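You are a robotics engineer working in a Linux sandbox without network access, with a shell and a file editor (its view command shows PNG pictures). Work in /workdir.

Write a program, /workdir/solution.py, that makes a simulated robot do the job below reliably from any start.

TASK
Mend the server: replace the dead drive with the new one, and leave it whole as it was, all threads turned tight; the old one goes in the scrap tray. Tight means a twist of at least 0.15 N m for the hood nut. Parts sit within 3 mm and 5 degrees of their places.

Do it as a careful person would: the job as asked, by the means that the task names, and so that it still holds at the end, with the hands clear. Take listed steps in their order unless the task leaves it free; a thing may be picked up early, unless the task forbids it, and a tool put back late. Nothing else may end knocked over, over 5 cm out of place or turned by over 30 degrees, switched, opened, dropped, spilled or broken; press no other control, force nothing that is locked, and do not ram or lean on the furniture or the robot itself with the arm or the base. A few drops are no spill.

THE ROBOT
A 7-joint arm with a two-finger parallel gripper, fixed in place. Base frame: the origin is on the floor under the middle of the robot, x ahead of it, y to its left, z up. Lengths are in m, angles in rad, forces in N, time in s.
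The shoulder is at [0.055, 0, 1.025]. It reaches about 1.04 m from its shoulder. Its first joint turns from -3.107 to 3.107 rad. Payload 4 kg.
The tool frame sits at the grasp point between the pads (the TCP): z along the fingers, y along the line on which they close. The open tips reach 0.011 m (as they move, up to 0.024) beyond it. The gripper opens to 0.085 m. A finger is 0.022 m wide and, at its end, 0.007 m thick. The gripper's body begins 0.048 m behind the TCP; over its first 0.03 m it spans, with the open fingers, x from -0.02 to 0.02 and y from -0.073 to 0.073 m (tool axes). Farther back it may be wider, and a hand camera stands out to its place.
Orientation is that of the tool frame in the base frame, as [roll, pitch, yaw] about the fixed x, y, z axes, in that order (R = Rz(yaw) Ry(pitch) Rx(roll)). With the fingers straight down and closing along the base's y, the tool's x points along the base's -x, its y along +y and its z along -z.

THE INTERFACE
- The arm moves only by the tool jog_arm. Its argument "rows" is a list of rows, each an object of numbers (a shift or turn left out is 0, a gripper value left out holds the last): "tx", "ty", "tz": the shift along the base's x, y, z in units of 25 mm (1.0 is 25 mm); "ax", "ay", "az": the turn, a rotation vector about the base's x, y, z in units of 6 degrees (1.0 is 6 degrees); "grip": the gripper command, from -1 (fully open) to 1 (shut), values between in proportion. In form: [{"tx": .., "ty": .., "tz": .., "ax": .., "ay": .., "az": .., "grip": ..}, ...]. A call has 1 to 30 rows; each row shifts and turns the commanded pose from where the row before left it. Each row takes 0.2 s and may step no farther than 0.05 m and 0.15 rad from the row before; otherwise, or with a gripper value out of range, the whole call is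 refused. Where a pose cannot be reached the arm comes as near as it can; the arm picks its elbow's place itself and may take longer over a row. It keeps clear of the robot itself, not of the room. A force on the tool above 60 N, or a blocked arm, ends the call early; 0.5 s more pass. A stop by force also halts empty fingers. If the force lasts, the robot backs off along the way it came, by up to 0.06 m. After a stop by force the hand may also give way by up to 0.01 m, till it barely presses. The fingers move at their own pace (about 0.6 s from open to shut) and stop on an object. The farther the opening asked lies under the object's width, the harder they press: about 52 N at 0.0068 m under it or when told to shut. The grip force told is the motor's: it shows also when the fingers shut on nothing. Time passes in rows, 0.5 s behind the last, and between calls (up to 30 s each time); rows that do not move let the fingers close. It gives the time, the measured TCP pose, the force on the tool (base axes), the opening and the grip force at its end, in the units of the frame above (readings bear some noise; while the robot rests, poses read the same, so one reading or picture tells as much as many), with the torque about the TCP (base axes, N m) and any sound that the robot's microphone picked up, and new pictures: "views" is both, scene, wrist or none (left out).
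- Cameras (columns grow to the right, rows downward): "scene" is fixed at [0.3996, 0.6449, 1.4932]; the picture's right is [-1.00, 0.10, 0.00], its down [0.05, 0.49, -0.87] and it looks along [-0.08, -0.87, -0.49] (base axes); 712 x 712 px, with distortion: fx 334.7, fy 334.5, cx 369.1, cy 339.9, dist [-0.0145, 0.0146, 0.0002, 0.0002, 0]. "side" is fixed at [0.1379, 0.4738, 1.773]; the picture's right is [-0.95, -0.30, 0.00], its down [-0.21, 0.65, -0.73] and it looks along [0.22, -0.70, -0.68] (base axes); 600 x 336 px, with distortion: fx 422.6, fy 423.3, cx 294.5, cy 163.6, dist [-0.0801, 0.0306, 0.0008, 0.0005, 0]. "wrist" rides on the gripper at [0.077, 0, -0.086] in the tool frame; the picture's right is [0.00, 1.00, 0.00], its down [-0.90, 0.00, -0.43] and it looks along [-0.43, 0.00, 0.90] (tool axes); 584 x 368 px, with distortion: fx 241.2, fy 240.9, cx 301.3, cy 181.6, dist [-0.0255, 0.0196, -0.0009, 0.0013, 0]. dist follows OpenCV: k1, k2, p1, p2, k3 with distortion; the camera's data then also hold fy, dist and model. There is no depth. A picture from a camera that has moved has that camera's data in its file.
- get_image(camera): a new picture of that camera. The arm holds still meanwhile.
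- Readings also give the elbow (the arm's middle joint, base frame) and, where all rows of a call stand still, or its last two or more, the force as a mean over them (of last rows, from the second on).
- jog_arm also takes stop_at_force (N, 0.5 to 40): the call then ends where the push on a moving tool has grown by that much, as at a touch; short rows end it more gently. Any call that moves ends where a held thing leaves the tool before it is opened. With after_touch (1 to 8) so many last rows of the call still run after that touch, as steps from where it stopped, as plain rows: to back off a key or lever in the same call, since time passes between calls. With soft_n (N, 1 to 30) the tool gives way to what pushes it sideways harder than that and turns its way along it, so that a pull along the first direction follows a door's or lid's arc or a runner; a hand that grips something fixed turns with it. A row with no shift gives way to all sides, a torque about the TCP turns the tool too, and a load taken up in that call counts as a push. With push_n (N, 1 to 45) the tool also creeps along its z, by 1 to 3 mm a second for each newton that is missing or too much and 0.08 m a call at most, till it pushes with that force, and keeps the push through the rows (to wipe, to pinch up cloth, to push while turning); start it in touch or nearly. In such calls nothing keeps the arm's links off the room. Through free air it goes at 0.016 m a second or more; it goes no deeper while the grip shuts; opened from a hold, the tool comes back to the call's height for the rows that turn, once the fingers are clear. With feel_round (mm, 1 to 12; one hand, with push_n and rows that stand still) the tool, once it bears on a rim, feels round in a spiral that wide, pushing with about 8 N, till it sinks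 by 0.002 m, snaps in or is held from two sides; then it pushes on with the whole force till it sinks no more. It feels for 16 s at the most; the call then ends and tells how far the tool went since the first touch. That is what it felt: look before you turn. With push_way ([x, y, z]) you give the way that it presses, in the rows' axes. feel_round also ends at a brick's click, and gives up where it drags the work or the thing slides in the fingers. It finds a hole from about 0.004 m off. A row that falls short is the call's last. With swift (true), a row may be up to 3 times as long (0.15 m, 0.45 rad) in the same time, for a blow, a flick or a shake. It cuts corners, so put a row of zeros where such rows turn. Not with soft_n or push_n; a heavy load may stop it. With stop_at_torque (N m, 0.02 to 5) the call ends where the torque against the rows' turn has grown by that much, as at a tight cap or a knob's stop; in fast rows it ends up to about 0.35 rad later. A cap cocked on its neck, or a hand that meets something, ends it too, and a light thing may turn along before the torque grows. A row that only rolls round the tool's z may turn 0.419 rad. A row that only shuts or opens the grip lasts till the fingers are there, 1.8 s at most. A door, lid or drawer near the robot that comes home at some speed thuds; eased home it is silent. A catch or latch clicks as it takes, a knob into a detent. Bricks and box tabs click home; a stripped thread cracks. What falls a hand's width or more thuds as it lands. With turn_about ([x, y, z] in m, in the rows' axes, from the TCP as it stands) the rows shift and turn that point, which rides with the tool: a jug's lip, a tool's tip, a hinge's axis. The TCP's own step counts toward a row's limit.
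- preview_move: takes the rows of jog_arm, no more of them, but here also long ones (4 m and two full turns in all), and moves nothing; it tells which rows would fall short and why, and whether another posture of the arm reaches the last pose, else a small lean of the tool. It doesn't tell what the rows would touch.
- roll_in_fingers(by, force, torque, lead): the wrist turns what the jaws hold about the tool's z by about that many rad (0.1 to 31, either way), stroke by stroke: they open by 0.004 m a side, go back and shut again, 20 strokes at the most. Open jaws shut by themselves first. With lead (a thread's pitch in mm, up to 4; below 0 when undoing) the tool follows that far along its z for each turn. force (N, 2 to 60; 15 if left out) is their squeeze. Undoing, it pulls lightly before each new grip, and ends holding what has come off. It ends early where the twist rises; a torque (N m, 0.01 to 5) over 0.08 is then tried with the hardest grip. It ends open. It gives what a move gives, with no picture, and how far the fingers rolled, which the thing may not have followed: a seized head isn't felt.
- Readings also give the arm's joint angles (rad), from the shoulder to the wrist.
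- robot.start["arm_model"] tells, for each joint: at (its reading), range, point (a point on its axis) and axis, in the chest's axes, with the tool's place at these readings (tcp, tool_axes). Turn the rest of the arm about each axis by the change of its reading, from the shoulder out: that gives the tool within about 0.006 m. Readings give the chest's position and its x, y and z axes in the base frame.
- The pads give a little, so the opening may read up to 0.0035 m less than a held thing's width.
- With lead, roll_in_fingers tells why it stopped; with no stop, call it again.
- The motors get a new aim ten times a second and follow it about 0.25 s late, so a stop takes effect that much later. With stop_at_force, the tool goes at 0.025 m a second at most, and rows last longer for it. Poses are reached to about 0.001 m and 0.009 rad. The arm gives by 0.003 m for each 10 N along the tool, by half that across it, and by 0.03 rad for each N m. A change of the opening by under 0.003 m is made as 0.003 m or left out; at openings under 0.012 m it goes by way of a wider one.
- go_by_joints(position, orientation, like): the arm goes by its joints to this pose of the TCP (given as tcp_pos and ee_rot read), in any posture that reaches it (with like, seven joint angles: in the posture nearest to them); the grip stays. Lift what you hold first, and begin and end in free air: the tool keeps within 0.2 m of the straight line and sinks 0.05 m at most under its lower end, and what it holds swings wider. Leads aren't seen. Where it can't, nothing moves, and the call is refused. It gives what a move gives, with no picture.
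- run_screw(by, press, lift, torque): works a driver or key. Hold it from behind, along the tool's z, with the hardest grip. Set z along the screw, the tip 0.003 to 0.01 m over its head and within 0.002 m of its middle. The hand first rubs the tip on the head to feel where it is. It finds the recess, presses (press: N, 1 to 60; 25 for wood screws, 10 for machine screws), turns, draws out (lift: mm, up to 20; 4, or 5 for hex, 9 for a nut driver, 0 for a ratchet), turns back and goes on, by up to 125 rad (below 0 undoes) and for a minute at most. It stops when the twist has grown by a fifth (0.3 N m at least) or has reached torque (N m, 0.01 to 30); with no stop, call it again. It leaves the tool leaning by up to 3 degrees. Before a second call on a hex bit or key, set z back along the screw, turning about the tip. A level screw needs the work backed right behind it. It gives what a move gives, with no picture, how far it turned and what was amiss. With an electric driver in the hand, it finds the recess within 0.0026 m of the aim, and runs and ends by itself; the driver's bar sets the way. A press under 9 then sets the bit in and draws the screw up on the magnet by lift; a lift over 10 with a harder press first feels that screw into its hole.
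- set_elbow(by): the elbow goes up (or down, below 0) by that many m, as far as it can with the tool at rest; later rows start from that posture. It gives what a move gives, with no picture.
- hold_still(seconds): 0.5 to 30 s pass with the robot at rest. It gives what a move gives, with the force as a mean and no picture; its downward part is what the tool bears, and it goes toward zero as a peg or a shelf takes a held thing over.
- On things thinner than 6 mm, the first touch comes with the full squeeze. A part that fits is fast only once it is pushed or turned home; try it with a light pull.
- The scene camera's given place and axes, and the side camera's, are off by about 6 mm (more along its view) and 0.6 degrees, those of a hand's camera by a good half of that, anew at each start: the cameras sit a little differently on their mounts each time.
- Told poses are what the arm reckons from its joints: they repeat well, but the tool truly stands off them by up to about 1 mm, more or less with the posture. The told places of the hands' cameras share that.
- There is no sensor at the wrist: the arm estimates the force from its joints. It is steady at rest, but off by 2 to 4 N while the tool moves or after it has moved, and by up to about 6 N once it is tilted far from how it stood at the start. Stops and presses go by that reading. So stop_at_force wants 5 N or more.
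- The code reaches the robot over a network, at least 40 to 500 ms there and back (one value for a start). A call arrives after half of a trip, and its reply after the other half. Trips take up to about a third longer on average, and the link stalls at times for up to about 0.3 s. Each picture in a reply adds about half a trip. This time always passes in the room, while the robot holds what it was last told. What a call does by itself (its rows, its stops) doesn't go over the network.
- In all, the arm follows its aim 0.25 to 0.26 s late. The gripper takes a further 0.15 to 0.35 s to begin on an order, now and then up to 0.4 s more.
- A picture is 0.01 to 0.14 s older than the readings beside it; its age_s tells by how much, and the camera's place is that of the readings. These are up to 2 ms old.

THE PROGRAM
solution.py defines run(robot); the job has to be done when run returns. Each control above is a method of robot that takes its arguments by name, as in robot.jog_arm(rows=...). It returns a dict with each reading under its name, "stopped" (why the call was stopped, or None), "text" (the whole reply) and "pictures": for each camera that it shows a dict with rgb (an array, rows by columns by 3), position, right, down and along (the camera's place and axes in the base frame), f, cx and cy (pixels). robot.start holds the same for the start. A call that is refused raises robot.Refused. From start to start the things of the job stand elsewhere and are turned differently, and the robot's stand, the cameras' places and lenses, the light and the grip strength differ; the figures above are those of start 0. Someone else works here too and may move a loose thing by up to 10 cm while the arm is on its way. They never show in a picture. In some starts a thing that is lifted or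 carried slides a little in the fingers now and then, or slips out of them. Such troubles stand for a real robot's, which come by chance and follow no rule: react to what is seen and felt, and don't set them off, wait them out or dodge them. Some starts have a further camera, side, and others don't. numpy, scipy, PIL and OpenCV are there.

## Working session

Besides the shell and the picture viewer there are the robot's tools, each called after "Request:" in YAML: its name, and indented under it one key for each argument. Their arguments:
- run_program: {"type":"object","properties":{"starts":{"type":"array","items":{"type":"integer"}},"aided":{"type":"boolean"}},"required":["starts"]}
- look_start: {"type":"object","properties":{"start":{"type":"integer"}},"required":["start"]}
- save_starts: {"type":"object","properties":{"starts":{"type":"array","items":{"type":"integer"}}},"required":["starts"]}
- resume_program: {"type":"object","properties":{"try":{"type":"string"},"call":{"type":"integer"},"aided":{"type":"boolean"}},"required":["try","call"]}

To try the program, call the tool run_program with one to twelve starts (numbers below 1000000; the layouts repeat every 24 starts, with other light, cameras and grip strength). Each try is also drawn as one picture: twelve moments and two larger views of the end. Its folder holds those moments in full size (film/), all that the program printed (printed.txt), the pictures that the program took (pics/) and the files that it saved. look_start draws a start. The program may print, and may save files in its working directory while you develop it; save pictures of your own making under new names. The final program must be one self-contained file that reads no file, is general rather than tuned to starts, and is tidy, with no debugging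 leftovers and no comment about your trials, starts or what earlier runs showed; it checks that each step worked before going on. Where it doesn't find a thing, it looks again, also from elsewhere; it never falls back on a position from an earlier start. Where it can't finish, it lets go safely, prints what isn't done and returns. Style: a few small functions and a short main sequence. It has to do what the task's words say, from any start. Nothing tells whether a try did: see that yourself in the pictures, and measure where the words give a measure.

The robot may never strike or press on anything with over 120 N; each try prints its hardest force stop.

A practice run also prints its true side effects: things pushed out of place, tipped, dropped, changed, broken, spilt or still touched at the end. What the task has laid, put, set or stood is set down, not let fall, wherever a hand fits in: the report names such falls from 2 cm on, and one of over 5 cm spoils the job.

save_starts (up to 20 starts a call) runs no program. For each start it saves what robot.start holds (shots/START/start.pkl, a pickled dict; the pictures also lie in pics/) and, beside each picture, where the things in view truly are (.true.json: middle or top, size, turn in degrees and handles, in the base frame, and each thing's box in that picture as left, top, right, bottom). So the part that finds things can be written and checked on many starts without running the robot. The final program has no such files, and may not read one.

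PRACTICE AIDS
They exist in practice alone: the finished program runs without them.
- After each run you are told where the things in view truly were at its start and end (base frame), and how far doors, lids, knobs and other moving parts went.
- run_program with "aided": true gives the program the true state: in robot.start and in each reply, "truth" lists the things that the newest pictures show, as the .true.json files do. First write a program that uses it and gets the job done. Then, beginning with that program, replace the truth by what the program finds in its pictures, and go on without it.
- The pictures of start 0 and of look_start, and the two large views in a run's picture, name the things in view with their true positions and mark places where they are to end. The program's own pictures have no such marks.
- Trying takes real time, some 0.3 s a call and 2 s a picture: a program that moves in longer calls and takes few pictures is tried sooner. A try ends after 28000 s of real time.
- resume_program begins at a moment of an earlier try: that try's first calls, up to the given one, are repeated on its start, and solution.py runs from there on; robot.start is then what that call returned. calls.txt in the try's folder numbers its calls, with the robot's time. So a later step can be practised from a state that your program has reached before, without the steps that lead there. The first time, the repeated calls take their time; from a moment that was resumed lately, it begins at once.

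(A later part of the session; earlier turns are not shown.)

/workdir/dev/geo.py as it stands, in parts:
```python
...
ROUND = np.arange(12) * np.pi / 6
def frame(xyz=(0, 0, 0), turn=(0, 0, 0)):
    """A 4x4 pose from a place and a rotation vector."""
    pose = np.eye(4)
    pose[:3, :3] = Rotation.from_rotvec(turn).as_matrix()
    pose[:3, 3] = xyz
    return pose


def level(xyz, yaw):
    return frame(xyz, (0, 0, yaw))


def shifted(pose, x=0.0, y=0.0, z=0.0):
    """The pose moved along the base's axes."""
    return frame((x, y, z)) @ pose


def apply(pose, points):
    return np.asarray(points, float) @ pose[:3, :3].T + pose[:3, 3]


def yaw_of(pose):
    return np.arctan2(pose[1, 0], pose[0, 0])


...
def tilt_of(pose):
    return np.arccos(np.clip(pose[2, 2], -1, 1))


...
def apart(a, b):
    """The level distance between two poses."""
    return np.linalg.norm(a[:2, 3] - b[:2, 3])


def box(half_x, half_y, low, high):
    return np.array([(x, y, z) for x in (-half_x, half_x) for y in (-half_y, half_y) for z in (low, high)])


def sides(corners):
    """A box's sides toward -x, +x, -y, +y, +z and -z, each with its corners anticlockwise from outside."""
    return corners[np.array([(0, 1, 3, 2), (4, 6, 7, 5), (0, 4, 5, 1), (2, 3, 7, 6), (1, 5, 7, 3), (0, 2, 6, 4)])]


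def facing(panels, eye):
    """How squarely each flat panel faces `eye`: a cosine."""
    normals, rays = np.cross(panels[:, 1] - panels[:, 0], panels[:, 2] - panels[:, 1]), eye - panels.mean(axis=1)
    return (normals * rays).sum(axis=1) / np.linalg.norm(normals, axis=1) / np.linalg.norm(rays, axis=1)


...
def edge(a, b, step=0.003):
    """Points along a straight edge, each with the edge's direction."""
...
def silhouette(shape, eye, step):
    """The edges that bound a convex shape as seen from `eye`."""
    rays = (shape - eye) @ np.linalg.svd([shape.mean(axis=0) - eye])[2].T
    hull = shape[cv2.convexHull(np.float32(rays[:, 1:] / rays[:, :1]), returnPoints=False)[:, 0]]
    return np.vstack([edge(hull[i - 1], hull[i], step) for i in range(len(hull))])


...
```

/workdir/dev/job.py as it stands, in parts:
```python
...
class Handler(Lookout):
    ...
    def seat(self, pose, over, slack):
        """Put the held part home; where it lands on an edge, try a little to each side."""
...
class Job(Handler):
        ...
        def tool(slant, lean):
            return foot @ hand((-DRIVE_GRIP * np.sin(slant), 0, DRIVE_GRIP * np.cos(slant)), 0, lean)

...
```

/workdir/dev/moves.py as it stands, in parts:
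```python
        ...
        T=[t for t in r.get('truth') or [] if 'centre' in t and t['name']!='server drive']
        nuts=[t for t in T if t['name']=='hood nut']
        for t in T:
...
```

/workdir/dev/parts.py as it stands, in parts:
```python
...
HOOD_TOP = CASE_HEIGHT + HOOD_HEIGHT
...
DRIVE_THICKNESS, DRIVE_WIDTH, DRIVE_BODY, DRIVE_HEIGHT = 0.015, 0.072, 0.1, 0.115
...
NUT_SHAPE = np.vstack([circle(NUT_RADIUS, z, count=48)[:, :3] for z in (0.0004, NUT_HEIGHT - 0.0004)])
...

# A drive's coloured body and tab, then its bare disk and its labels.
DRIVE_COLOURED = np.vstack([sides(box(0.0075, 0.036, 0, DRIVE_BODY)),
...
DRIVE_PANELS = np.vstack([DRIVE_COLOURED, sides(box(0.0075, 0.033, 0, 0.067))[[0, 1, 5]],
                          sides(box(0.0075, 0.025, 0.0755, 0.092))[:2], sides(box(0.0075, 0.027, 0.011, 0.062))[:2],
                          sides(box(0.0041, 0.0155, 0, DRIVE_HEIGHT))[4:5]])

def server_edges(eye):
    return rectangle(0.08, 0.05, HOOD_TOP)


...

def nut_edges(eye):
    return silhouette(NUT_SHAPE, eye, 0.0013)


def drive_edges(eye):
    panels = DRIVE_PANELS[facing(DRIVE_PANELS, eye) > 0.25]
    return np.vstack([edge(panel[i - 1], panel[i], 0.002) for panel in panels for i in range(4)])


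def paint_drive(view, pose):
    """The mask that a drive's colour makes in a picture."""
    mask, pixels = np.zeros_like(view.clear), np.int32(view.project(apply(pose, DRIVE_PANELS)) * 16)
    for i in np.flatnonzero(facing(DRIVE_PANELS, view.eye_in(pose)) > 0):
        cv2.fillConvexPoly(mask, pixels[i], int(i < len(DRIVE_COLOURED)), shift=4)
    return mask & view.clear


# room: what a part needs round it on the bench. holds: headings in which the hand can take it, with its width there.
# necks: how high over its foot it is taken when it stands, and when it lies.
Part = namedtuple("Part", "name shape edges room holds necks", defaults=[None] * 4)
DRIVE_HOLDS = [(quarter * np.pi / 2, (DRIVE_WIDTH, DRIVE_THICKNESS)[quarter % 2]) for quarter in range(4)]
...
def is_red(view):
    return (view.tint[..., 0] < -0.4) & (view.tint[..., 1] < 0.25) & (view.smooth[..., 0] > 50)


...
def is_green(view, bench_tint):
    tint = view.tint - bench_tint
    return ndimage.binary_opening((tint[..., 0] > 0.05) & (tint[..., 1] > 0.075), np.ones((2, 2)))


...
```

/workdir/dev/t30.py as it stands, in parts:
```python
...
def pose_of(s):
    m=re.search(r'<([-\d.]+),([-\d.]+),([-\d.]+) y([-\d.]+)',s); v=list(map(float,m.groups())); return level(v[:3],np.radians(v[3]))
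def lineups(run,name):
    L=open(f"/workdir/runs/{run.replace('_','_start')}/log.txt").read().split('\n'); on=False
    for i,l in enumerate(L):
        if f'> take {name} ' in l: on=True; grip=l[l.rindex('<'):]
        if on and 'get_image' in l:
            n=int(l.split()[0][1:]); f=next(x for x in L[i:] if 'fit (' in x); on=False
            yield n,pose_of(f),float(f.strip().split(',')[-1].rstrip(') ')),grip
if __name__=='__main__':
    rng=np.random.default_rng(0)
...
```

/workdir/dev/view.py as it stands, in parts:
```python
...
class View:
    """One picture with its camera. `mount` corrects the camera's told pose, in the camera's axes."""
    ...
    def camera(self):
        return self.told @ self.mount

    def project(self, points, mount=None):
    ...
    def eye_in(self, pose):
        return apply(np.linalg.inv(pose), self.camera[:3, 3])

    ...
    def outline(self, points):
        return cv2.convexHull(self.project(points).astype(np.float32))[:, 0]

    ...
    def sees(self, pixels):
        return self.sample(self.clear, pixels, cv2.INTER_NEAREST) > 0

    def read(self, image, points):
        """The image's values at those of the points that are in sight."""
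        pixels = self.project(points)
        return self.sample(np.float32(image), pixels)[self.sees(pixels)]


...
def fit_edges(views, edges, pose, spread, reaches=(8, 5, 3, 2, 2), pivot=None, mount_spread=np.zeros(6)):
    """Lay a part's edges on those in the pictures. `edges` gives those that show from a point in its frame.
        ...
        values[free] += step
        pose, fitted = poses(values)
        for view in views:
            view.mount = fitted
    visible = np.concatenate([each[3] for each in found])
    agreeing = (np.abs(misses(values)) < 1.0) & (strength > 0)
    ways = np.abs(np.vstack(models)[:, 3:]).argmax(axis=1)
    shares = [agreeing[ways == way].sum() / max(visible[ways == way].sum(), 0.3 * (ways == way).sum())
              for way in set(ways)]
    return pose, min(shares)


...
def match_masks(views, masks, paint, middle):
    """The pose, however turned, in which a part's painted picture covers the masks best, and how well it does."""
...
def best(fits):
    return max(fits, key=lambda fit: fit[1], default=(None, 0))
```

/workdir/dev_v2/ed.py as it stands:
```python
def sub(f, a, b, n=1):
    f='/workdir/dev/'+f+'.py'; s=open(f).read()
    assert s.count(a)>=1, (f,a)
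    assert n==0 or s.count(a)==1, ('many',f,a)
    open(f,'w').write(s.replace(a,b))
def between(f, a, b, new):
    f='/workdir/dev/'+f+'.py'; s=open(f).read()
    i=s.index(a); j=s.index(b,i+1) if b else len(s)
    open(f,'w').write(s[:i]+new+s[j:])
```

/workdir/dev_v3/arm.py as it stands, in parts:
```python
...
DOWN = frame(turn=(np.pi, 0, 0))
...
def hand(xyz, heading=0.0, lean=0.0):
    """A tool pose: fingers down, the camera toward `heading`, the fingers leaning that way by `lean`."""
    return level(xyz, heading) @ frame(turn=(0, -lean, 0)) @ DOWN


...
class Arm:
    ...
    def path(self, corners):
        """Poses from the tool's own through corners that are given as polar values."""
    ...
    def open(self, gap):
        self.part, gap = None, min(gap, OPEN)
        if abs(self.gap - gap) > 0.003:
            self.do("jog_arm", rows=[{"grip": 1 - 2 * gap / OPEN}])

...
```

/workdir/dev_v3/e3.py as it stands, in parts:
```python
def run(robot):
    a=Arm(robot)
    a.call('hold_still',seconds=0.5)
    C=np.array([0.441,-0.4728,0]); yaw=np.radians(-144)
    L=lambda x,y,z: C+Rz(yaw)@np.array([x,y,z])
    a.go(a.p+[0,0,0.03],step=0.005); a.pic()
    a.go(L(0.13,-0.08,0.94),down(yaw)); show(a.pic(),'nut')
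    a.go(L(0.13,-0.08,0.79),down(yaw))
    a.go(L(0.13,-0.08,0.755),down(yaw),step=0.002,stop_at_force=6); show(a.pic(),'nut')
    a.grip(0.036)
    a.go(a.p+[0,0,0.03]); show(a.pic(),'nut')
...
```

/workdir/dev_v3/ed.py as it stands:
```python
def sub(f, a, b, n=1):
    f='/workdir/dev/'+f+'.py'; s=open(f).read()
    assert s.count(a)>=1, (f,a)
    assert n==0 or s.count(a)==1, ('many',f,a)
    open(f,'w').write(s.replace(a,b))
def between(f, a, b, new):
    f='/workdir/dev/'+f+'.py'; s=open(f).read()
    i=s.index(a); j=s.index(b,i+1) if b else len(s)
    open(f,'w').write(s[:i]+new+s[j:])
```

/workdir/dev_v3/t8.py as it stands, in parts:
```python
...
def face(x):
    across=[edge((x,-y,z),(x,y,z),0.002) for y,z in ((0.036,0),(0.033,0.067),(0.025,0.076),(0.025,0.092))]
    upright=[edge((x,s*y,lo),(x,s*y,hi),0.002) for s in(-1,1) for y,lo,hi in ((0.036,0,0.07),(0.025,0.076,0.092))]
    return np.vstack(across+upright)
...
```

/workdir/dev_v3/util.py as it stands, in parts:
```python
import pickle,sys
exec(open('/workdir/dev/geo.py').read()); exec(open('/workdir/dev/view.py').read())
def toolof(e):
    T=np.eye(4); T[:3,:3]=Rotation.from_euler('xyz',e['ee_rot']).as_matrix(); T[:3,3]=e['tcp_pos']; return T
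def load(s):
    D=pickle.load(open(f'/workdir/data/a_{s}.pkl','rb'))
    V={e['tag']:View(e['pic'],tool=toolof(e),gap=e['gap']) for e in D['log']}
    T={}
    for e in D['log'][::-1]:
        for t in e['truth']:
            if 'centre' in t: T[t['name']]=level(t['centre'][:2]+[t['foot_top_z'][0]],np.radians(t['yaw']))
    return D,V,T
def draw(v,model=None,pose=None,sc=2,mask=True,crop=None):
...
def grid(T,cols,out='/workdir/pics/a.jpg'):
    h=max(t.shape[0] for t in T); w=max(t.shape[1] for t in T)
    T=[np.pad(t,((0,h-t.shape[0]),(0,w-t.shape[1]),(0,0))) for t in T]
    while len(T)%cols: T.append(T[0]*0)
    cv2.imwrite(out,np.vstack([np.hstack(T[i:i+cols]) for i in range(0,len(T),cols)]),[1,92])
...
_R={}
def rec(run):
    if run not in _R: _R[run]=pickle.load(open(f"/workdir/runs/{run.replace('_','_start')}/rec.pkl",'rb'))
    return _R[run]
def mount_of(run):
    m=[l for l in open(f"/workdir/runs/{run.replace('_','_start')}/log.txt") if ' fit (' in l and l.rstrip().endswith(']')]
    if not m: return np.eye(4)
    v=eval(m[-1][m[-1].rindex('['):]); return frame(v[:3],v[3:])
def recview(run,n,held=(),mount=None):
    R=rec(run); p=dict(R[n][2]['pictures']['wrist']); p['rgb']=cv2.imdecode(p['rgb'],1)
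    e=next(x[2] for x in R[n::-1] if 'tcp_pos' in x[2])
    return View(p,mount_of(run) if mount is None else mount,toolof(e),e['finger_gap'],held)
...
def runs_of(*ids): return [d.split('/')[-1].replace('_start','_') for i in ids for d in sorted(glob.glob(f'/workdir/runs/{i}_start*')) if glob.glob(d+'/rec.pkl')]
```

```bash
cd /workdir && cat > dev/t31.py <<'EOF'
exec(open('/workdir/dev/t30.py').read().split("if __name__")[0])
T=[]
for run,k in (('021_36',0),('021_40',0),('021_43',0),('021_47',1)):
    n,old,share,grip=list(lineups(run,'new drive'))[k]
    v=recview(run,n)
    p,s=fit_edges([v],drive_edges,old,(0.004,0.004,0.002,0,0,0.05),(4,3,2,2))
    c=v.project(apply(p,[(0,0,0.07)]))[0].astype(int)
    print(run,s,np.round(p[:3,3],4),[ (t['centre']) for x in rec(run)[n:n+5] for t in x[2].get('truth',[]) if t['name']=='new drive' and 'centre' in t][:1])
    T.append(draw(v,drive_edges(v.eye_in(p)),p,3,crop=(c[0]-85,max(c[1]-80,0),c[0]+85,c[1]+70)))
grid(T,2)
EOF
rm -f pics/a.jpg; python3 dev/t31.py
```

```text
021_36 0.21428571428571427 [ 0.2123 -0.7067  0.7436] [[0.212, -0.707, 0.801]]
021_40 0.5588235294117647 [ 0.2584 -0.6626  0.7484] [[0.259, -0.661, 0.801]]
021_43 0.5 [ 0.0011 -0.5004  0.7428] [[0.0, -0.5, 0.801]]
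021_47 0.6971153846153846 [ 0.3585 -0.4801  0.7387] [[0.359, -0.481, 0.798]]
```

View /workdir/pics/a.jpg

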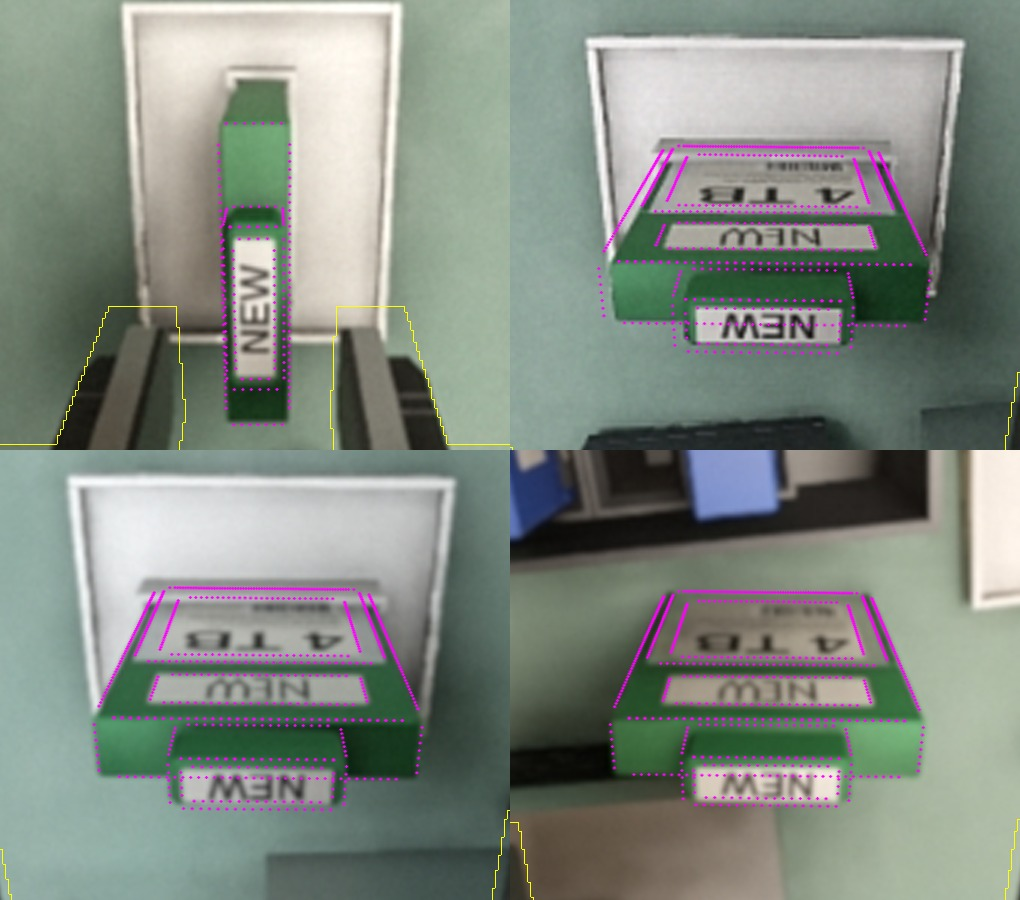

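```bash
cd /workdir && python3 - <<'EOF'
import sys; sys.path.insert(0,'dev')
from ed import *
sub('dev/view.py','''              for way in set(ways)]
    return pose, min(shares)
''','''              for way in range(3) if (ways == way).mean() > 0.2]
    return pose, min(shares)


def fit_nearby(view, edges, pose, spread, step=0.003):
    """The best of the fits that begin at a pose and a step to each side of it."""
    return best(fit_edges([view], edges, shifted(pose, x, y), spread, (4, 3, 2, 2))
                for x, y in product((0, -step, step), repeat=2))
''')
EOF
cat > dev/t32.py <<'EOF'
exec(open('/workdir/dev/t30.py').read().split("if __name__")[0])
import time
rng=np.random.default_rng(0)
for run in runs_of('021'):
    for n,old,share,grip in lineups(run,'new drive'):
        v=recview(run,n); out=[]
        t=[t for x in rec(run)[n:n+5] for t in x[2].get('truth',[]) if t['name']=='new drive' and 'centre' in t][0]
        true=level(np.array(t['centre'])-(0,0,0.0575),yaw_of(old))
        for k in range(3):
            p0=true@level((*rng.normal(0,0.002,2),rng.normal(0,0.001)),rng.normal(0,0.03))
            t0=time.time(); p,s=fit_nearby(v,drive_edges,p0,(0.004,0.004,0.002,0,0,0.05))
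            d=np.linalg.inv(true)@p; out.append(f"{np.round(d[:3,3]*1000,1)} {np.degrees(yaw_of(d)):.1f} s{s:.2f}")
        away=[fit_nearby(v,drive_edges,true@level((0.04*np.cos(a),0.04*np.sin(a),0),0),(0.004,0.004,0.002,0,0,0.05))[1] for a in ROUND[::2]]
        print(run,n,' | '.join(out),f'away {max(away):.2f}')
    _R.pop(run,None)
print(time.time()-t0)
EOF
python3 dev/t32.py | cut -c1-170
```

```text
Traceback (most recent call last):
  File "<stdin>", line 3, in <module>
  File "/workdir/dev/ed.py", line 2, in sub
    f='/workdir/dev/'+f+'.py'; s=open(f).read()
                                 ~~~~^^^
FileNotFoundError: [Errno 2] No such file or directory: '/workdir/dev/dev/view.py.py'
Traceback (most recent call last):
  File "/workdir/dev/t32.py", line 11, in <module>
    t0=time.time(); p,s=fit_nearby(v,drive_edges,p0,(0.004,0.004,0.002,0,0,0.05))
                        ^^^^^^^^^^
NameError: name 'fit_nearby' is not defined
```

```bash
cd /workdir && cat dev/ed.py && python3 - <<'EOF'
import sys; sys.path.insert(0,'dev')
from ed import *
sub('view','''              for way in set(ways)]
    return pose, min(shares)
''','''              for way in range(3) if (ways == way).mean() > 0.2]
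    return pose, min(shares)


def fit_nearby(view, edges, pose, spread, step=0.003):
    """The best of the fits that begin at a pose and a step to each side of it."""
    return best(fit_edges([view], edges, shifted(pose, x, y), spread, (4, 3, 2, 2))
                for x, y in product((0, -step, step), repeat=2))
''')
EOF
python3 dev/t32.py | cut -c1-170
```

```text
def sub(f, a, b, n=1):
    f='/workdir/dev/'+f+'.py'; s=open(f).read()
    assert s.count(a)>=1, (f,a)
    assert n==0 or s.count(a)==1, ('many',f,a)
    open(f,'w').write(s.replace(a,b))
def between(f, a, b, new):
    f='/workdir/dev/'+f+'.py'; s=open(f).read()
    i=s.index(a); j=s.index(b,i+1) if b else len(s)
    open(f,'w').write(s[:i]+new+s[j:])
021_36 314 [-0.5 -0.2 -0.6] 0.3 s0.70 | [-0.4  4.   2.1] 0.2 s0.87 | [-0.5 -0.4 -1.1] 0.3 s0.70 away 0.62
021_36 347 [-0.9  0.2 -2.2] 0.3 s0.86 | [-0.9  0.2 -2.1] 0.4 s0.86 | [-0.9  0.2 -2.1] 0.3 s0.86 away 0.49
021_37 258 [-0.2  0.8 -0.9] -0.1 s0.68 | [-0.2  0.8 -0.9] -0.1 s0.68 | [-0.2  0.8 -0.9] -0.0 s0.68 away 0.37
021_38 308 [-0.  -2.7  1.4] 0.1 s0.88 | [0.2 0.8 4.1] 0.0 s1.00 | [0.2 0.9 4.2] 0.0 s1.00 away 0.36
021_40 277 [ 6.9  3.  -0.8] -2.9 s0.50 | [-1.1 -0.5 -1. ] -0.1 s0.72 | [-1.1 -0.5 -1. ] -0.2 s0.73 away 0.60
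021_41 263 [ 2.5 -1.7  4.2] -0.4 s0.54 | [-0.7  0.   1.9] 1.5 s0.59 | [-0.8 -0.   1.7] 1.4 s0.59 away 0.48
021_42 272 [-0.1  0.2 -0.6] -0.6 s0.57 | [-0.3  0.4  2.4] 0.8 s0.52 | [-0.2  0.2 -0.8] -0.6 s0.57 away 0.37
021_43 263 [ 1.9 -1.1  4.5] 0.6 s0.60 | [-4.2  1.8 -5.8] -0.6 s0.59 | [-3.9 -0.5 -2.5] 3.4 s0.53 away 0.46
021_44 264 [-0.7  0.1 -0.9] -0.2 s0.60 | [-3.8  1.6 -6.5] -0.6 s0.61 | [-3.9 -1.3 -6.6] -0.6 s0.67 away 0.59
021_46 278 [-2.8  2.2 -3.3] 4.2 s0.58 | [-2.6 -1.5 -6. ] 0.2 s0.57 | [ 4. -2.  0.] 0.3 s0.56 away 0.60
021_47 299 [-3.1  0.8 -3.1] -4.7 s0.56 | [-3.7  1.5 -6.7] -0.8 s0.57 | [-3.7  1.5 -6.7] -0.8 s0.58 away 0.56
021_47 372 [-1.2  0.1 -2.2] -0.4 s0.72 | [-1.2  0.1 -2.4] -0.4 s0.72 | [-1.2  0.1 -2.2] -0.5 s0.71 away 0.47
0.4458611011505127
```

```bash
cd /workdir && cat > dev/t33.py <<'EOF'
exec(open('/workdir/dev/t30.py').read().split("if __name__")[0])
import time
def checks(run):
    L=open(f"/workdir/runs/{run.replace('_','_start')}/log.txt").read().split('\n'); cur=None
    for i,l in enumerate(L):
        if '> take ' in l: name=l.split('> take ')[1].split(' <')[0]
        if '> take_nut_off' in l: name='nut0'
        if 'hold_still' in l: ng=int(l.split()[0][1:])
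        if '< take <' in l: pose=pose_of(l)
        if '> check_load' in l:
            n=int(L[i+1].split()[0][1:]); b=next(x for x in L[i:] if 'best (' in x)
            yield name,n,pose,ng,b.strip()
def tool_at(run,n): return toolof(next(x[2] for x in rec(run)[n::-1] if 'tcp_pos' in x[2]))
if __name__=='__main__':
  for run in runs_of('021'):
    for name,n,pose,ng,b in checks(run):
        if name!='new drive': continue
        v=recview(run,n); load=np.linalg.inv(tool_at(run,ng))@pose; tool=v.tool
        t0=time.time()
        fits=[fit_edges([v],drive_edges,tool@frame((0,0,z),(0,sw,0))@load,(0.003,0.001,0.003,0.01,0.04,0.01),(5,3,2,2),tool) for z in (0,-0.003,0.003,0.006,0.009) for sw in np.linspace(-0.16,0.16,9)]
        p,s=best(fits)
        t=[t for x in rec(run)[n-3:n+1] for t in x[2].get('truth',[]) if t['name']=='new drive' and 'centre' in t][-1:]
        if not t: continue
        t=t[0]; c=apply(p,(0,0,0.0575)); loc=(c-t['centre'])@p[:3,:3]
        d=np.linalg.inv(load)@np.linalg.inv(tool)@p
        print(run,n,f'lean {tilt_of(load@DOWN if 0 else np.linalg.inv(load)@frame(turn=(np.pi,0,0))):.2f} s{s:.2f} err',np.round(loc*1000,1),f"tilt {np.degrees(tilt_of(p)):.1f}/{t['tilt']} moved",np.round(d[:3,3]*1000,1),'old',b[-8:-1])
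    _R.pop(run,None)
  print(time.time()-t0)
EOF
python3 dev/t33.py | cut -c1-170
```

```text
021_36 332 lean 0.15 s0.56 err [-0.2  0.7 -4.1] tilt 1.8/0 moved [ 0.1  2.2 -5.5] old ,0.7167
021_36 359 lean 0.00 s0.74 err [-1.   0.6 -1.3] tilt 0.2/0 moved [-2.   0.9 -3.6] old ,0.9700Traceback (most recent call last):
  File "/workdir/dev/t33.py", line 16, in <module>
    for name,n,pose,ng,b in checks(run):
                            ~~~~~~^^^^^
  File "/workdir/dev/t33.py", line 12, in checks
    yield name,n,pose,ng,b.strip()
                 ^^^^
UnboundLocalError: cannot access local variable 'pose' where it is not associated with a value
```

```bash
cd /workdir && sed -i 's/cur=None/pose=ng=None/' dev/t33.py && python3 dev/t33.py | cut -c1-170
```

```text
021_36 332 lean 0.15 s0.56 err [-0.2  0.7 -4.1] tilt 1.8/0 moved [ 0.1  2.2 -5.5] old ,0.7167
021_36 359 lean 0.00 s0.74 err [-1.   0.6 -1.3] tilt 0.2/0 moved [-2.   0.9 -3.6] old ,0.9700
021_37 276 lean 0.00 s0.67 err [-0.3  1.  -1.4] tilt 2.9/3 moved [-8.1  1.6 -9.3] old ,0.9750
021_38 330 lean 0.45 s0.79 err [ 0.8  0.4 -4.2] tilt 2.3/0 moved [ 3.5  0.1 -6.7] old ,0.8636
021_40 293 lean 0.00 s0.76 err [-0.6  0.3 -0. ] tilt 1.1/0 moved [-6.2 -0.5 -8.7] old ,0.9700
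021_41 276 lean 0.00 s0.76 err [-0.1 -1.1 -1.7] tilt 0.7/0 moved [-1.5  0.2 -2. ] old ,0.9950
021_42 285 lean 0.00 s0.74 err [-0.1 -0.1 -1. ] tilt 0.6/0 moved [-1.3  0.3 -2.4] old ,0.9950
021_43 279 lean 0.01 s0.76 err [-1.4 -0.1 -0.7] tilt 0.3/0 moved [-1.8  0.1 -2.6] old ,0.9850
021_44 280 lean 0.00 s0.71 err [-0.5  0.  -0.7] tilt 0.4/0 moved [-1.9 -0.1 -2.8] old ,0.9950
021_46 299 lean 0.00 s0.74 err [-0.6  0.4 -1.1] tilt 0.5/0 moved [-2.5 -0.1 -4. ] old ,0.9900
021_47 334 lean 0.01 s0.76 err [-1.4 -0.1 -1.5] tilt 0.2/0 moved [-3.1 -0.4 -3.3] old ,0.9950
021_47 407 lean 0.00 s0.66 err [-0.   0.  -0.6] tilt 0.7/0 moved [-4.  -0.7 -7.1] old ,0.9600
0.42211437225341797
```

```bash
cd /workdir && cat dev/dropset.py; cat > dev/t34.py <<'EOF'
exec(open('/workdir/dev/t33.py').read().split("if __name__")[0])
def mk(P,sil=False):
    def f(eye):
        panels=P[facing(P,eye)>0.25]
        E=[edge(p[i-1],p[i],0.002) for p in panels for i in range(4)]
        if sil or not E: E.append(silhouette(box(0.0075,0.036,0,0.1),eye,0.004))
        return np.vstack(E)
    return f
V={'A':mk(DRIVE_PANELS[11:]),'B':mk(DRIVE_PANELS[11:],True)}
if __name__=='__main__':
  for run in runs_of('021'):
    for name,n,pose,ng,b in checks(run):
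        if name!='new drive': continue
        v=recview(run,n); load=np.linalg.inv(tool_at(run,ng))@pose; tool=v.tool
        t=[t for x in rec(run)[n-3:n+1] for t in x[2].get('truth',[]) if t['name']=='new drive' and 'centre' in t][-1]
        out=[]
        for k,E in V.items():
            fits=[fit_edges([v],E,tool@frame((0,0,z),(0,sw,0))@load,(0.003,0.001,0.003,0.01,0.04,0.01),(5,3,2,2),tool) for z in (0,-0.003,0.003,0.006,0.009) for sw in np.linspace(-0.16,0.16,9)]
            p,s=best(fits)
            c=apply(p,(0,0,0.0575)); loc=(c-t['centre'])@p[:3,:3]
            wrong=max([q for P,q in fits if np.linalg.norm(P[:3,3]-p[:3,3])>0.003]+[0])
            out.append(f"{k} s{s:.2f}/{wrong:.2f} {np.round(loc*1000,1)} t{np.degrees(tilt_of(p)):.1f}")
        print(run,n,t['tilt'],' | '.join(out))
    _R.pop(run,None)
EOF
python3 dev/t34.py | cut -c1-170
```

```text
exec(open('/workdir/dev/util.py').read())
# triples of close views after drive drops
out=[]
for run in runs_of('022'):
    R=rec(run); 
    try: tint=tint_of(run)
    except StopIteration: continue
    slips=[n for n,x in enumerate(R) if 'left the tool' in (x[2].get('stopped') or '')][-2:]
    for n,name in zip(slips,('dead drive','new drive')):
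        imgs=[m for m in range(n,len(R)) if R[m][0]=='get_image'][:6]
        T=[t for m in imgs for t in R[m][2]['truth'] if t['name']==name and 'centre' in t]
        if not T or len(imgs)<6: continue
        out.append(dict(run=run,name=name,imgs=imgs,views=[recview(run,m) for m in imgs],truth=T[-1],tint=tint))
    _R.pop(run)
import __main__
pickle.dump([{**o,'views':[(dict(rgb=v.rgb.astype(np.uint8),right=v.told[:3,0],down=v.told[:3,1],along=v.told[:3,2],position=v.told[:3,3],f=v.lens[0,0],fy=v.lens[1,1],cx=v.lens[0,2],cy=v.lens[1,2],dist=v.dist),v.mount,v.tool,0.085) for v in o['views']]} for o in out],open('/workdir/data/drops.pkl','wb'))
T=[]
for o in out:
    v=o['views'][3]; c=np.array(o['truth']['centre']); p=v.project(c[None])[0].astype(int)
    m=is_red(v) if o['name']=='dead drive' else is_green(v,o['tint'])
    im=v.rgb[:,:,::-1].astype(np.uint8); mk=np.dstack([m*255,is_bench(v,o['tint'])*90,m*255]).astype(np.uint8)
    pad=lambda a:np.pad(a,((400,400),(400,400),(0,0)))[np.clip(p[1]+400-70,0,1000):,np.clip(p[0]+400-70,0,1200):][:140,:140]
    t=np.vstack([pad(im),pad(mk)]); cv2.putText(t,o['run'][4:],(2,12),0,0.45,(0,255,255)); T.append(t)
grid(T,10)Traceback (most recent call last):
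  File "/workdir/dev/t34.py", line 1, in <module>
    exec(open('/workdir/dev/t33.py').read().split("if __name__")[0])
    ~~~~^^^^^^^^^^^^^^^^^^^^^^^^^^^^^^^^^^^^^^^^^^^^^^^^^^^^^^^^^^^^
  File "<string>", line 1
    exec(open('/workdir/dev/t30.py').read().split("
                                                  ^
SyntaxError: unterminated string literal (detected at line 1)
```

```bash
cd /workdir && sed -i "1s/.*/exec(open('\/workdir\/dev\/t33.py').read().split(\"\\\\nif __name__\")[0])/" dev/t34.py && head -1 dev/t34.py && python3 dev/t34.py | cut -c1-170
```

```text
exec(open('/workdir/dev/t33.py').read().split("\nif __name__")[0])
021_36 332 0 A s1.00/1.00 [-0.4 -5.5 -0.5] t8.0 | B s0.91/0.90 [-0.1 -0.7 -1.6] t0.6
021_36 359 0 A s0.96/0.66 [-0.3  0.7  0.2] t0.3 | B s0.88/0.68 [-0.5  0.6 -0.1] t0.3
021_37 276 3 A s0.96/0.77 [0.6 0.9 0.4] t3.0 | B s0.87/0.76 [ 0.2  0.9 -0.4] t2.9
021_38 330 0 A s1.00/1.00 [-4.4 -0.1 -1.4] t3.8 | B s0.85/0.60 [-0.6  0.   0.6] t0.6
021_40 293 0 A s0.97/0.79 [-0.3  0.3  0.5] t0.6 | B s0.96/0.70 [-0.5  0.2  0.2] t0.5
021_41 276 0 A s0.95/0.78 [ 0.5 -0.9 -0.6] t0.3 | B s0.92/0.75 [ 0.4 -0.9 -0.6] t0.4
021_42 285 0 A s0.94/0.69 [0.5 0.1 0.1] t0.2 | B s0.89/0.75 [0.4 0.  0.2] t0.5
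021_43 279 0 A s0.97/0.70 [-0.3 -0.   1.2] t0.5 | B s0.88/0.72 [-0.6 -0.   0.7] t0.4
021_44 280 0 A s0.98/0.78 [-0.1  0.1  0.3] t0.3 | B s0.97/0.77 [-0.2  0.   0.2] t0.4
021_46 299 0 A s0.96/0.68 [0.3 0.5 0.7] t0.5 | B s0.97/0.74 [0.1 0.5 0.5] t0.6
021_47 334 0 A s0.98/0.67 [-0.4 -0.1  0.3] t0.2 | B s0.85/0.65 [-0.7 -0.1 -0.1] t0.3
021_47 407 0 A s0.92/0.77 [0.5 0.  0.4] t0.4 | B s0.85/0.64 [0.3 0.  0.2] t0.5
```

```bash
cd /workdir && python3 - <<'EOF'
import sys; sys.path.insert(0,'dev')
from ed import *
between('parts',"# A drive's coloured body","def server_edges",'''# The flat faces of a drive: those of its coloured body and tab, and those of its bare disk and its labels.
DRIVE_BLOCK = box(0.0075, 0.036, 0, DRIVE_BODY)
DRIVE_COLOURED = np.vstack([sides(DRIVE_BLOCK), sides(box(0.006, 0.018, DRIVE_BODY, DRIVE_HEIGHT))[:5]])
DRIVE_PLAIN = np.vstack([sides(box(0.0075, 0.033, 0, 0.067))[[0, 1, 5]], sides(box(0.0075, 0.025, 0.0755, 0.092))[:2],
                         sides(box(0.0075, 0.027, 0.011, 0.062))[:2], sides(box(0.0041, 0.0155, 0, DRIVE_HEIGHT))[4:5]])


''')
between('parts',"def drive_edges","# room:",'''def drive_edges(eye):
    borders = [edge(face[i - 1], face[i], 0.002) for face in DRIVE_PLAIN[facing(DRIVE_PLAIN, eye) > 0.25]
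               for i in range(4)]
    return np.vstack(borders + [silhouette(DRIVE_BLOCK, eye, 0.004)])


def paint_drive(view, pose):
    """The mask that a drive's colour makes in a picture."""
    mask, eye = np.zeros_like(view.clear), view.eye_in(pose)
    for faces, value in ((DRIVE_COLOURED, 1), (DRIVE_PLAIN, 0)):
        for pixels in view.project(apply(pose, faces))[facing(faces, eye) > 0]:
            cv2.fillConvexPoly(mask, np.int32(pixels * 16), value, shift=4)
    return mask & view.clear


''')
EOF
python3 dev/t32.py | cut -c1-170
cat > dev/t35.py <<'EOF'
exec(open('/workdir/dev/util.py').read())
for o in pickle.load(open('data/drops.pkl','rb')):
    V=[View(*a) for a in o['views'][3:]]; t=o['truth']; c=np.array(t['centre'])
    col=(lambda v:is_red(v)) if o['name']=='dead drive' else (lambda v:is_green(v,o['tint']))
    masks=[]
    for v in V:
        m=np.zeros_like(v.clear); cv2.fillConvexPoly(m,v.outline(box(0.09,0.09,0.74,0.86)+(*c[:2],0)).astype(np.int32),1)
        masks.append(m&np.uint8(col(v))&v.clear)
    p,iou=match_masks(V,masks,paint_drive,np.array([0,0,0.07]))
    q,s=fit_edges(V,drive_edges,p,(0.003,)*3+(0.05,)*3,(4,3,2,2))
    print(o['run'],o['name'][:4],t['tilt'],f"z{c[2]:.3f} iou {iou:.2f} s {s:.2f}",np.round((apply(p,(0,0,0.0575))-c)*1000,0),np.round((apply(q,(0,0,0.0575))-c)*1000,1),f'{np.degrees(tilt_of(p)):.0f} {np.degrees(tilt_of(q)):.0f}')
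EOF
python3 dev/t35.py
```

```text
021_36 314 [-0.4  0.2 -0. ] -0.0 s0.90 | [-0.4  0.3  0.2] -0.1 s0.90 | [-0.4 -0.1 -0.6] -0.0 s0.86 away 0.59
021_36 347 [-0.8  0.2 -1.3] 0.2 s0.86 | [-0.8  0.2 -1.2] 0.3 s0.86 | [-0.8  0.2 -1.3] 0.3 s0.86 away 0.35
021_37 258 [-0.2  0.8 -0.5] -0.2 s0.83 | [-0.2  0.8 -0.6] -0.1 s0.83 | [-0.1  0.8 -0.5] -0.1 s0.83 away 0.50
021_38 308 [0.1 0.5 2.2] 0.0 s1.00 | [0.2 0.6 3. ] 0.0 s1.00 | [ 0.1 -0.4  2.7] 0.1 s1.00 away 0.36
021_40 277 [ 1.5 -0.1  2.2] -4.8 s0.53 | [-0.9 -0.5 -0.7] 0.1 s0.71 | [-0.9 -0.5 -0.7] 0.0 s0.71 away 0.62
021_41 263 [-3.7 -1.6  3.9] 0.4 s0.64 | [-0.4 -0.1  4. ] 0.4 s0.60 | [ 3.3 -1.6 -1. ] 0.4 s0.52 away 0.60
021_42 272 [2.4 1.2 4.3] -1.3 s0.58 | [-4.  -1.4  1.4] 0.3 s0.57 | [ 4.  -1.9  0.8] 0.0 s0.56 away 0.53
021_43 263 [-4.  -0.9 -5.5] 0.6 s0.62 | [-1.2  0.4  3.8] 0.3 s0.56 | [-3.8 -0.4 -1.9] 4.5 s0.58 away 0.56
021_44 264 [1.6 1.1 4.2] -0.5 s0.66 | [1.9 1.2 4.7] -0.5 s0.71 | [-3.7 -1.2 -5.5] -0.1 s0.66 away 0.62
021_46 278 [-0.3  0.   2.1] 0.3 s0.61 | [2.5 1.2 3.7] -0.6 s0.63 | [2.6 1.6 3.8] 1.0 s0.62 away 0.56
021_47 299 [2.9 1.2 5. ] -1.3 s0.60 | [ 3.4 -1.6 -1. ] -0.1 s0.53 | [-0.5  0.   3.9] -0.1 s0.62 away 0.47
021_47 372 [-1.1  0.1 -1.4] -0.6 s0.78 | [-1.1  0.1 -1.6] -0.6 s0.77 | [-1.1  0.1 -1.4] -0.6 s0.78 away 0.41
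0.34972596168518066
022_48 dead 90 z0.747 iou 0.12 s 0.01 [-308. -263.  337.] [-307.6 -262.6  336.6] 114 114
022_48 new  0 z0.802 iou 0.76 s 0.87 [ 1. -0. -2.] [ 1.  -0.1 -2. ] 0 0
022_50 dead 90 z0.780 iou 0.89 s 0.65 [-3. -2. -2.] [-3.9 -3.8 -4.2] 93 96
022_50 new  0 z0.802 iou 0.79 s 0.87 [-2. -1. -1.] [-1.4 -0.3 -0.7] 1 0
022_52 dead 90 z0.747 iou 0.70 s 0.76 [-0.  1. -0.] [-0.6 -0.4 -0.4] 95 90
022_52 new  100 z0.763 iou 0.86 s 0.84 [-1. -0. -6.] [-0.3  0.5 -1.3] 98 99
022_57 dead 6 z0.860 iou 0.84 s 0.76 [ 0. -1. -1.] [ 0.7 -0.9 -0.4] 6 6
022_57 new  0 z0.802 iou 0.75 s 0.83 [-1.  2. -2.] [-1.  -0.9 -0.3] 2 2
022_58 dead 90 z0.825 iou 0.23 s 0.06 [ -28. -195.  232.] [ -28.  -194.1  231.3] 26 26
022_58 new  0 z0.802 iou 0.75 s 0.88 [ 0. -1. -2.] [ 0.6  1.1 -1. ] 2 0
022_59 dead 90 z0.747 iou 0.63 s 0.85 [ 1. -1. -3.] [ 0.1 -0.9  0.5] 93 89
022_59 new  100 z0.763 iou 0.84 s 0.78 [ 0. -1. -1.] [ 0.2 -1.1  0.4] 100 100
022_61 dead 90 z0.767 iou 0.87 s 0.92 [-0.  0. -2.] [ 0.3 -0.2 -0.1] 91 88
022_61 new  53 z0.780 iou 0.80 s 0.88 [ 0. -2. -1.] [-0.2 -0.1 -0.8] 56 53
022_65 dead 90 z0.776 iou 0.80 s 0.64 [ 13.   6. -11.] [ 8.8  4.2 -9. ] 93 90
022_65 new  90 z0.754 iou 0.84 s 0.85 [ 0. -0. -0.] [ 0.5 -0.2  0.2] 88 87
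022_66 dead 90 z0.776 iou 0.84 s 0.50 [-2.  4.  3.] [-0.2  4.5 -1.4] 84 87
022_66 new  0 z0.802 iou 0.79 s 0.83 [-2.  0. -1.] [-1.4 -0.1 -0.1] 1 1
022_67 dead 0 z0.811 iou 0.71 s 0.55 [-2. -1. -0.] [-0.9 -1.2 -0.5] 1 1
022_67 new  97 z0.754 iou 0.86 s 0.80 [-1. -0. -1.] [-0.9 -0.5 -0.8] 97 96
```

```bash
cd /workdir && cat > dev/t36.py <<'EOF'
exec(open('/workdir/dev/t33.py').read().split("\nif __name__")[0])
FLAT=(0.004,0.004,0,0,0,0.05)
rng=np.random.default_rng(1)
A=[];B=[];C=[]
for run in runs_of('021'):
    for n,old,share,grip in lineups(run,'nut'):
        v=recview(run,n)
        p,s=fit_edges([v],nut_edges,old@frame((*rng.normal(0,0.001,2),0)),FLAT)
        A.append((share,s,apart(p,old)*1000))
    L=open(f"/workdir/runs/{run.replace('_','_start')}/log.txt").read().split('\n')
    for i,l in enumerate(L):
        if '< line_up' in l or '< find_server' in l: srv=pose_of(l)
        if '> nut_height' in l:
            stud=float(l.split()[-1]); n=int(L[i+1].split()[0][1:]); r=next((x for x in L[i+1:i+6] if '< nut_height' in x),None)
            if r:
                v=recview(run,n); seat=srv@frame((stud,0,HOOD_TOP))
                nut,s=best(fit_edges([v],nut_edges,shifted(seat,z=z),(0.001,0.0003,0.003,0,0,0),(4,3,2)) for z in (0,0.003,0.006,0.009))
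                B.append((float(r.split()[-1])*1000,(nut[2,3]-seat[2,3])*1000,s))
    for name,n,pose,ng,b in checks(run):
        if not name.startswith('nut'): continue
        v=recview(run,n); tool=v.tool; load=np.linalg.inv(hand((0,0,0.0255))) if 0 else frame((0,0,0.0255),(np.pi,0,0))
        p,s=best(fit_edges([v],nut_edges,tool@frame((0,0,z))@load,(0.0003,0,0.003,0,0,0),(5,3,2,2),tool) for z in (0,-0.003,0.003,0.006,0.009))
        old=pose_of(b); t=[t for x in rec(run)[n-3:n+1] for t in x[2].get('truth',[]) if t['name']=='hood nut' and 'centre' in t and np.linalg.norm(np.array(t['centre'])-tool[:3,3])<0.04][-1:]
        C.append(((old[2,3]-tool[2,3])*-1000,(np.linalg.inv(tool)@p)[2,3]*1000-25.5,float(b.split(',')[-1][:-1]),s,(tool[2,3]-t[0]['centre'][2]+0.0065-0.0255)*1000 if t else np.nan))
    _R.pop(run,None)
print('lineup old share,new share,diff mm');print(np.round(np.array(A).T,2))
B=np.array(B);print('height old/new/share');print(np.round(B.T,1))
print('load old,new,olds,news,truth');print(np.round(np.array(C).T,1))
EOF
python3 dev/t36.py
```

```text
lineup old share,new share,diff mm
[[0.29 0.71 0.67 0.33 0.5  1.   1.   0.71 0.79 0.92 0.96 0.88 0.04 0.79 0.83 0.92 1.   0.79 0.58 1.  ]
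 [0.   0.75 0.71 0.   0.5  0.89 0.33 0.17 0.56 0.83 0.71 0.11 0.   0.75 0.78 0.83 1.   0.56 0.62 0.67]
 [1.6  0.17 0.09 0.44 0.05 0.1  0.09 0.13 0.5  0.12 0.67 0.02 1.07 0.31 0.19 0.2  0.11 0.15 0.03 0.29]]
height old/new/share
[[ 0.2  0.3  0.4  1.5  0.6 -0.  -2.1 -2.1  0.9  0.9  0.4  0.5  2.2  1.7  0.7  0.7  1.6  0.8  0.8  0.4  1.7  5.9  5.9  2.1  0.3  0.3 -1.2  0.8  0.7  1.3  0.8  0.6  1.2
  11.8  1.1  0.7  1.4  1.4  0.4  0.3 -0.2  1.6]
 [ 0.3  0.3  0.5  1.6  0.8  0.1 -2.  -1.9  1.   0.8  0.5  0.5  2.3  2.   2.8  3.4  1.7  1.1  1.   0.3  1.9  5.6  2.1  1.9  0.3  0.3 -0.9  1.   2.   1.5  1.1  1.7  4.2
  11.9  1.3  0.6  1.8  1.2  0.5  0.4 -0.1  1.6]
 [ 0.5  0.5  0.5  0.5  0.5  0.5  0.5  0.5  0.5  0.5  0.6  0.7  0.5  0.5  0.5  0.5  0.5  0.7  0.5  0.5  0.5  0.5  0.5  0.5  0.5  0.5  0.5  0.5  0.8  0.6  0.7  0.7  0.5
   0.6  0.8  0.7  0.6  0.5  0.5  0.5  0.5  0.5]]
load old,new,olds,news,truth
[[ 1.6 -0.2 -1.1 -0.2  0.6  9.   1.   1.5 -1.5  0.5 -0.2 -0.2 -0.8  0.1  0.3  0.4  0.2  0.3  0.4  8.   0.8 -1.4  1.6  6.8  1.   1.7  1.2  9.6 -0.  -0.   0.7  9.3  9.3
   0.5  0.7  0.6  1.   0.3  0.1  7.5  1.1  1.3  1.  10.9  1.1  0.5 -3.1  1.1  0.3  0.1  0.4 -0.8  0.4  2.6  2.3  0.4 -0.1 -0.   0.7  7.2  8.8 -0.1  0.2  9.2 10.2  0.5
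   0.9]
 [ 1.3 -0.4 -1.3  0.6  2.2  2.1  2.6  1.2 -0.7  1.8  1.3 -0.2  0.5 -0.2  1.3  1.5  1.2  1.5  1.5  1.6  0.6 -1.1  1.8  1.7  1.2  1.8  2.4  2.7 -0.2 -0.   1.8  2.9  2.2
   1.5  1.7  1.4  1.9 -0.  -0.2  0.9  1.6  1.8  1.9  1.9  2.  -0.  -3.1  2.   2.2  2.4  0.5  1.5  0.1  1.7  3.3  1.3  1.   1.1  1.1  0.9  1.  -0.3 -0.   1.   1.3  1.4
   1.6]
 [ 0.4  0.6  0.3  0.1  0.3  0.3  0.3  0.4  0.4  0.4  0.4  0.5  0.5  0.4  0.3  0.4  0.4  0.4  0.3  0.3  0.1  0.5  0.4  0.3  0.3  0.3  0.4  0.4  0.3  0.4  0.4  0.2  0.3
   0.4  0.4  0.4  0.4  0.6  0.4  0.2  0.4  0.7  0.3  0.3  0.3  0.3  0.1  0.6  0.6  0.4  0.3  0.5  0.3  0.5  0.5  0.6  0.4  0.4  0.3  0.3  0.4  0.1  0.3  0.4  0.3  0.4
   0.4]
 [ 0.   0.   0.   0.   0.   0.   0.   0.   0.   0.   0.   0.   0.   0.   0.   0.   0.   0.   0.   0.   0.   0.   0.   0.   0.   0.   0.   0.   0.   0.   0.   0.   0.
   0.   0.   0.   0.   0.   0.   0.   0.   0.   0.   0.   0.   0.   0.   0.   0.   0.   0.   0.   0.   0.   0.   0.   0.   0.   0.   0.   0.   0.   0.   0.   0.   0.
   0. ]
 [ 2.1  1.2 -0.2  1.3  1.6  1.3  1.6  4.4  1.2  2.6  1.9  1.3  1.1 -0.2  1.5  1.7  1.6  1.6  1.8  1.6 -0.4  0.9  1.5  0.8  0.8  1.3  0.9  0.8  0.9  1.3  1.7  2.1  1.8
   2.2  1.5  1.8  2.3  3.   2.9  2.3  2.5  1.8  1.7  2.2  2.2  1.3 -1.1  2.1  1.3  1.4  0.9  2.2  0.4  2.6  3.4  0.4  0.9  1.   0.9  1.3  0.8  0.7  1.4  1.   0.6  0.6
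   1. ]]
```

```bash
cd /workdir && python3 - <<'EOF'
import sys; sys.path.insert(0,'dev')
from ed import *
sub('parts','''def nut_edges(eye):
    return silhouette(NUT_SHAPE, eye, 0.0013)
''','''def nut_outline(eye):
    return silhouette(NUT_SHAPE, eye, 0.0013)


def nut_edges(eye):
    """The outline's two arcs, which show better than the flanks do when a nut lies flat."""
    outline = nut_outline(eye)
    return outline[np.abs(outline[:, 5]) < 0.5]
''')
EOF
python3 dev/t36.py | head -8
cat > dev/t37.py <<'EOF'
exec(open('/workdir/dev/util.py').read())
T=[];S=[]
for run in runs_of('021','022'):
    R=rec(run); M=mount_of(run); k=0
    for n,(name,_,r) in enumerate(R):
        if name!='get_image': continue
        for t in r['truth']:
            if t['name']=='hood nut' and 'centre' in t and 30<t['tilt']<150 and t['centre'][2]<0.9:
                v=recview(run,n,mount=M); c=np.array(t['centre']); p=v.project(c[None])[0].astype(int)
                d=np.linalg.norm(v.camera[:3,3]-c)
                if d<0.36 and 40<p[0]<540 and 40<p[1]<330 and v.sees(p[None].astype(float))[0]:
                    S.append((run,n,t['centre'],t['yaw'],t['tilt']))
                    if k<4:
                        im=draw(v,sc=3,mask=False,crop=(p[0]-28,p[1]-28,p[0]+28,p[1]+28)); cv2.putText(im,f"{run}:{n}",(2,12),0,0.45,(0,255,255)); T.append(im)
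                    k+=1
    _R.pop(run)
print(len(S),sorted({(s[0],tuple(s[2]),s[3],s[4]) for s in S})); pickle.dump(S,open('data/side.pkl','wb'))
grid(T,6)
EOF
rm -f pics/a.jpg; python3 dev/t37.py | cut -c1-900
```

```text
lineup old share,new share,diff mm
[[0.29 0.71 0.67 0.33 0.5  1.   1.   0.71 0.79 0.92 0.96 0.88 0.04 0.79 0.83 0.92 1.   0.79 0.58 1.  ]
 [0.29 0.79 0.79 0.25 0.5  1.   1.   0.71 0.92 0.88 0.88 0.92 0.04 0.79 0.79 0.96 1.   0.83 0.62 1.  ]
 [1.32 0.11 0.08 0.53 0.05 0.07 0.04 0.12 0.12 0.12 0.09 0.03 1.16 0.1  0.1  0.17 0.07 0.11 0.01 0.06]]
height old/new/share
[[ 0.2  0.3  0.4  1.5  0.6 -0.  -2.1 -2.1  0.9  0.9  0.4  0.5  2.2  1.7  0.7  0.7  1.6  0.8  0.8  0.4  1.7  5.9  5.9  2.1  0.3  0.3 -1.2  0.8  0.7  1.3  0.8  0.6  1.2
  11.8  1.1  0.7  1.4  1.4  0.4  0.3 -0.2  1.6]
 [ 0.2  0.3  0.5  1.6  0.8  0.  -2.  -1.9  1.   0.8  0.7  0.8  2.3  2.   1.3  3.4  1.6  1.2  0.7  0.3  1.9  5.6  2.2  1.9  0.3  0.3 -0.8  0.9  0.8  1.1  1.4  0.6  4.2
23 [('022_52', (0.117, -0.657, 0.751), -52.0, 90), ('022_58', (0.465, -0.409, 0.751), 175.0, 90)]
```

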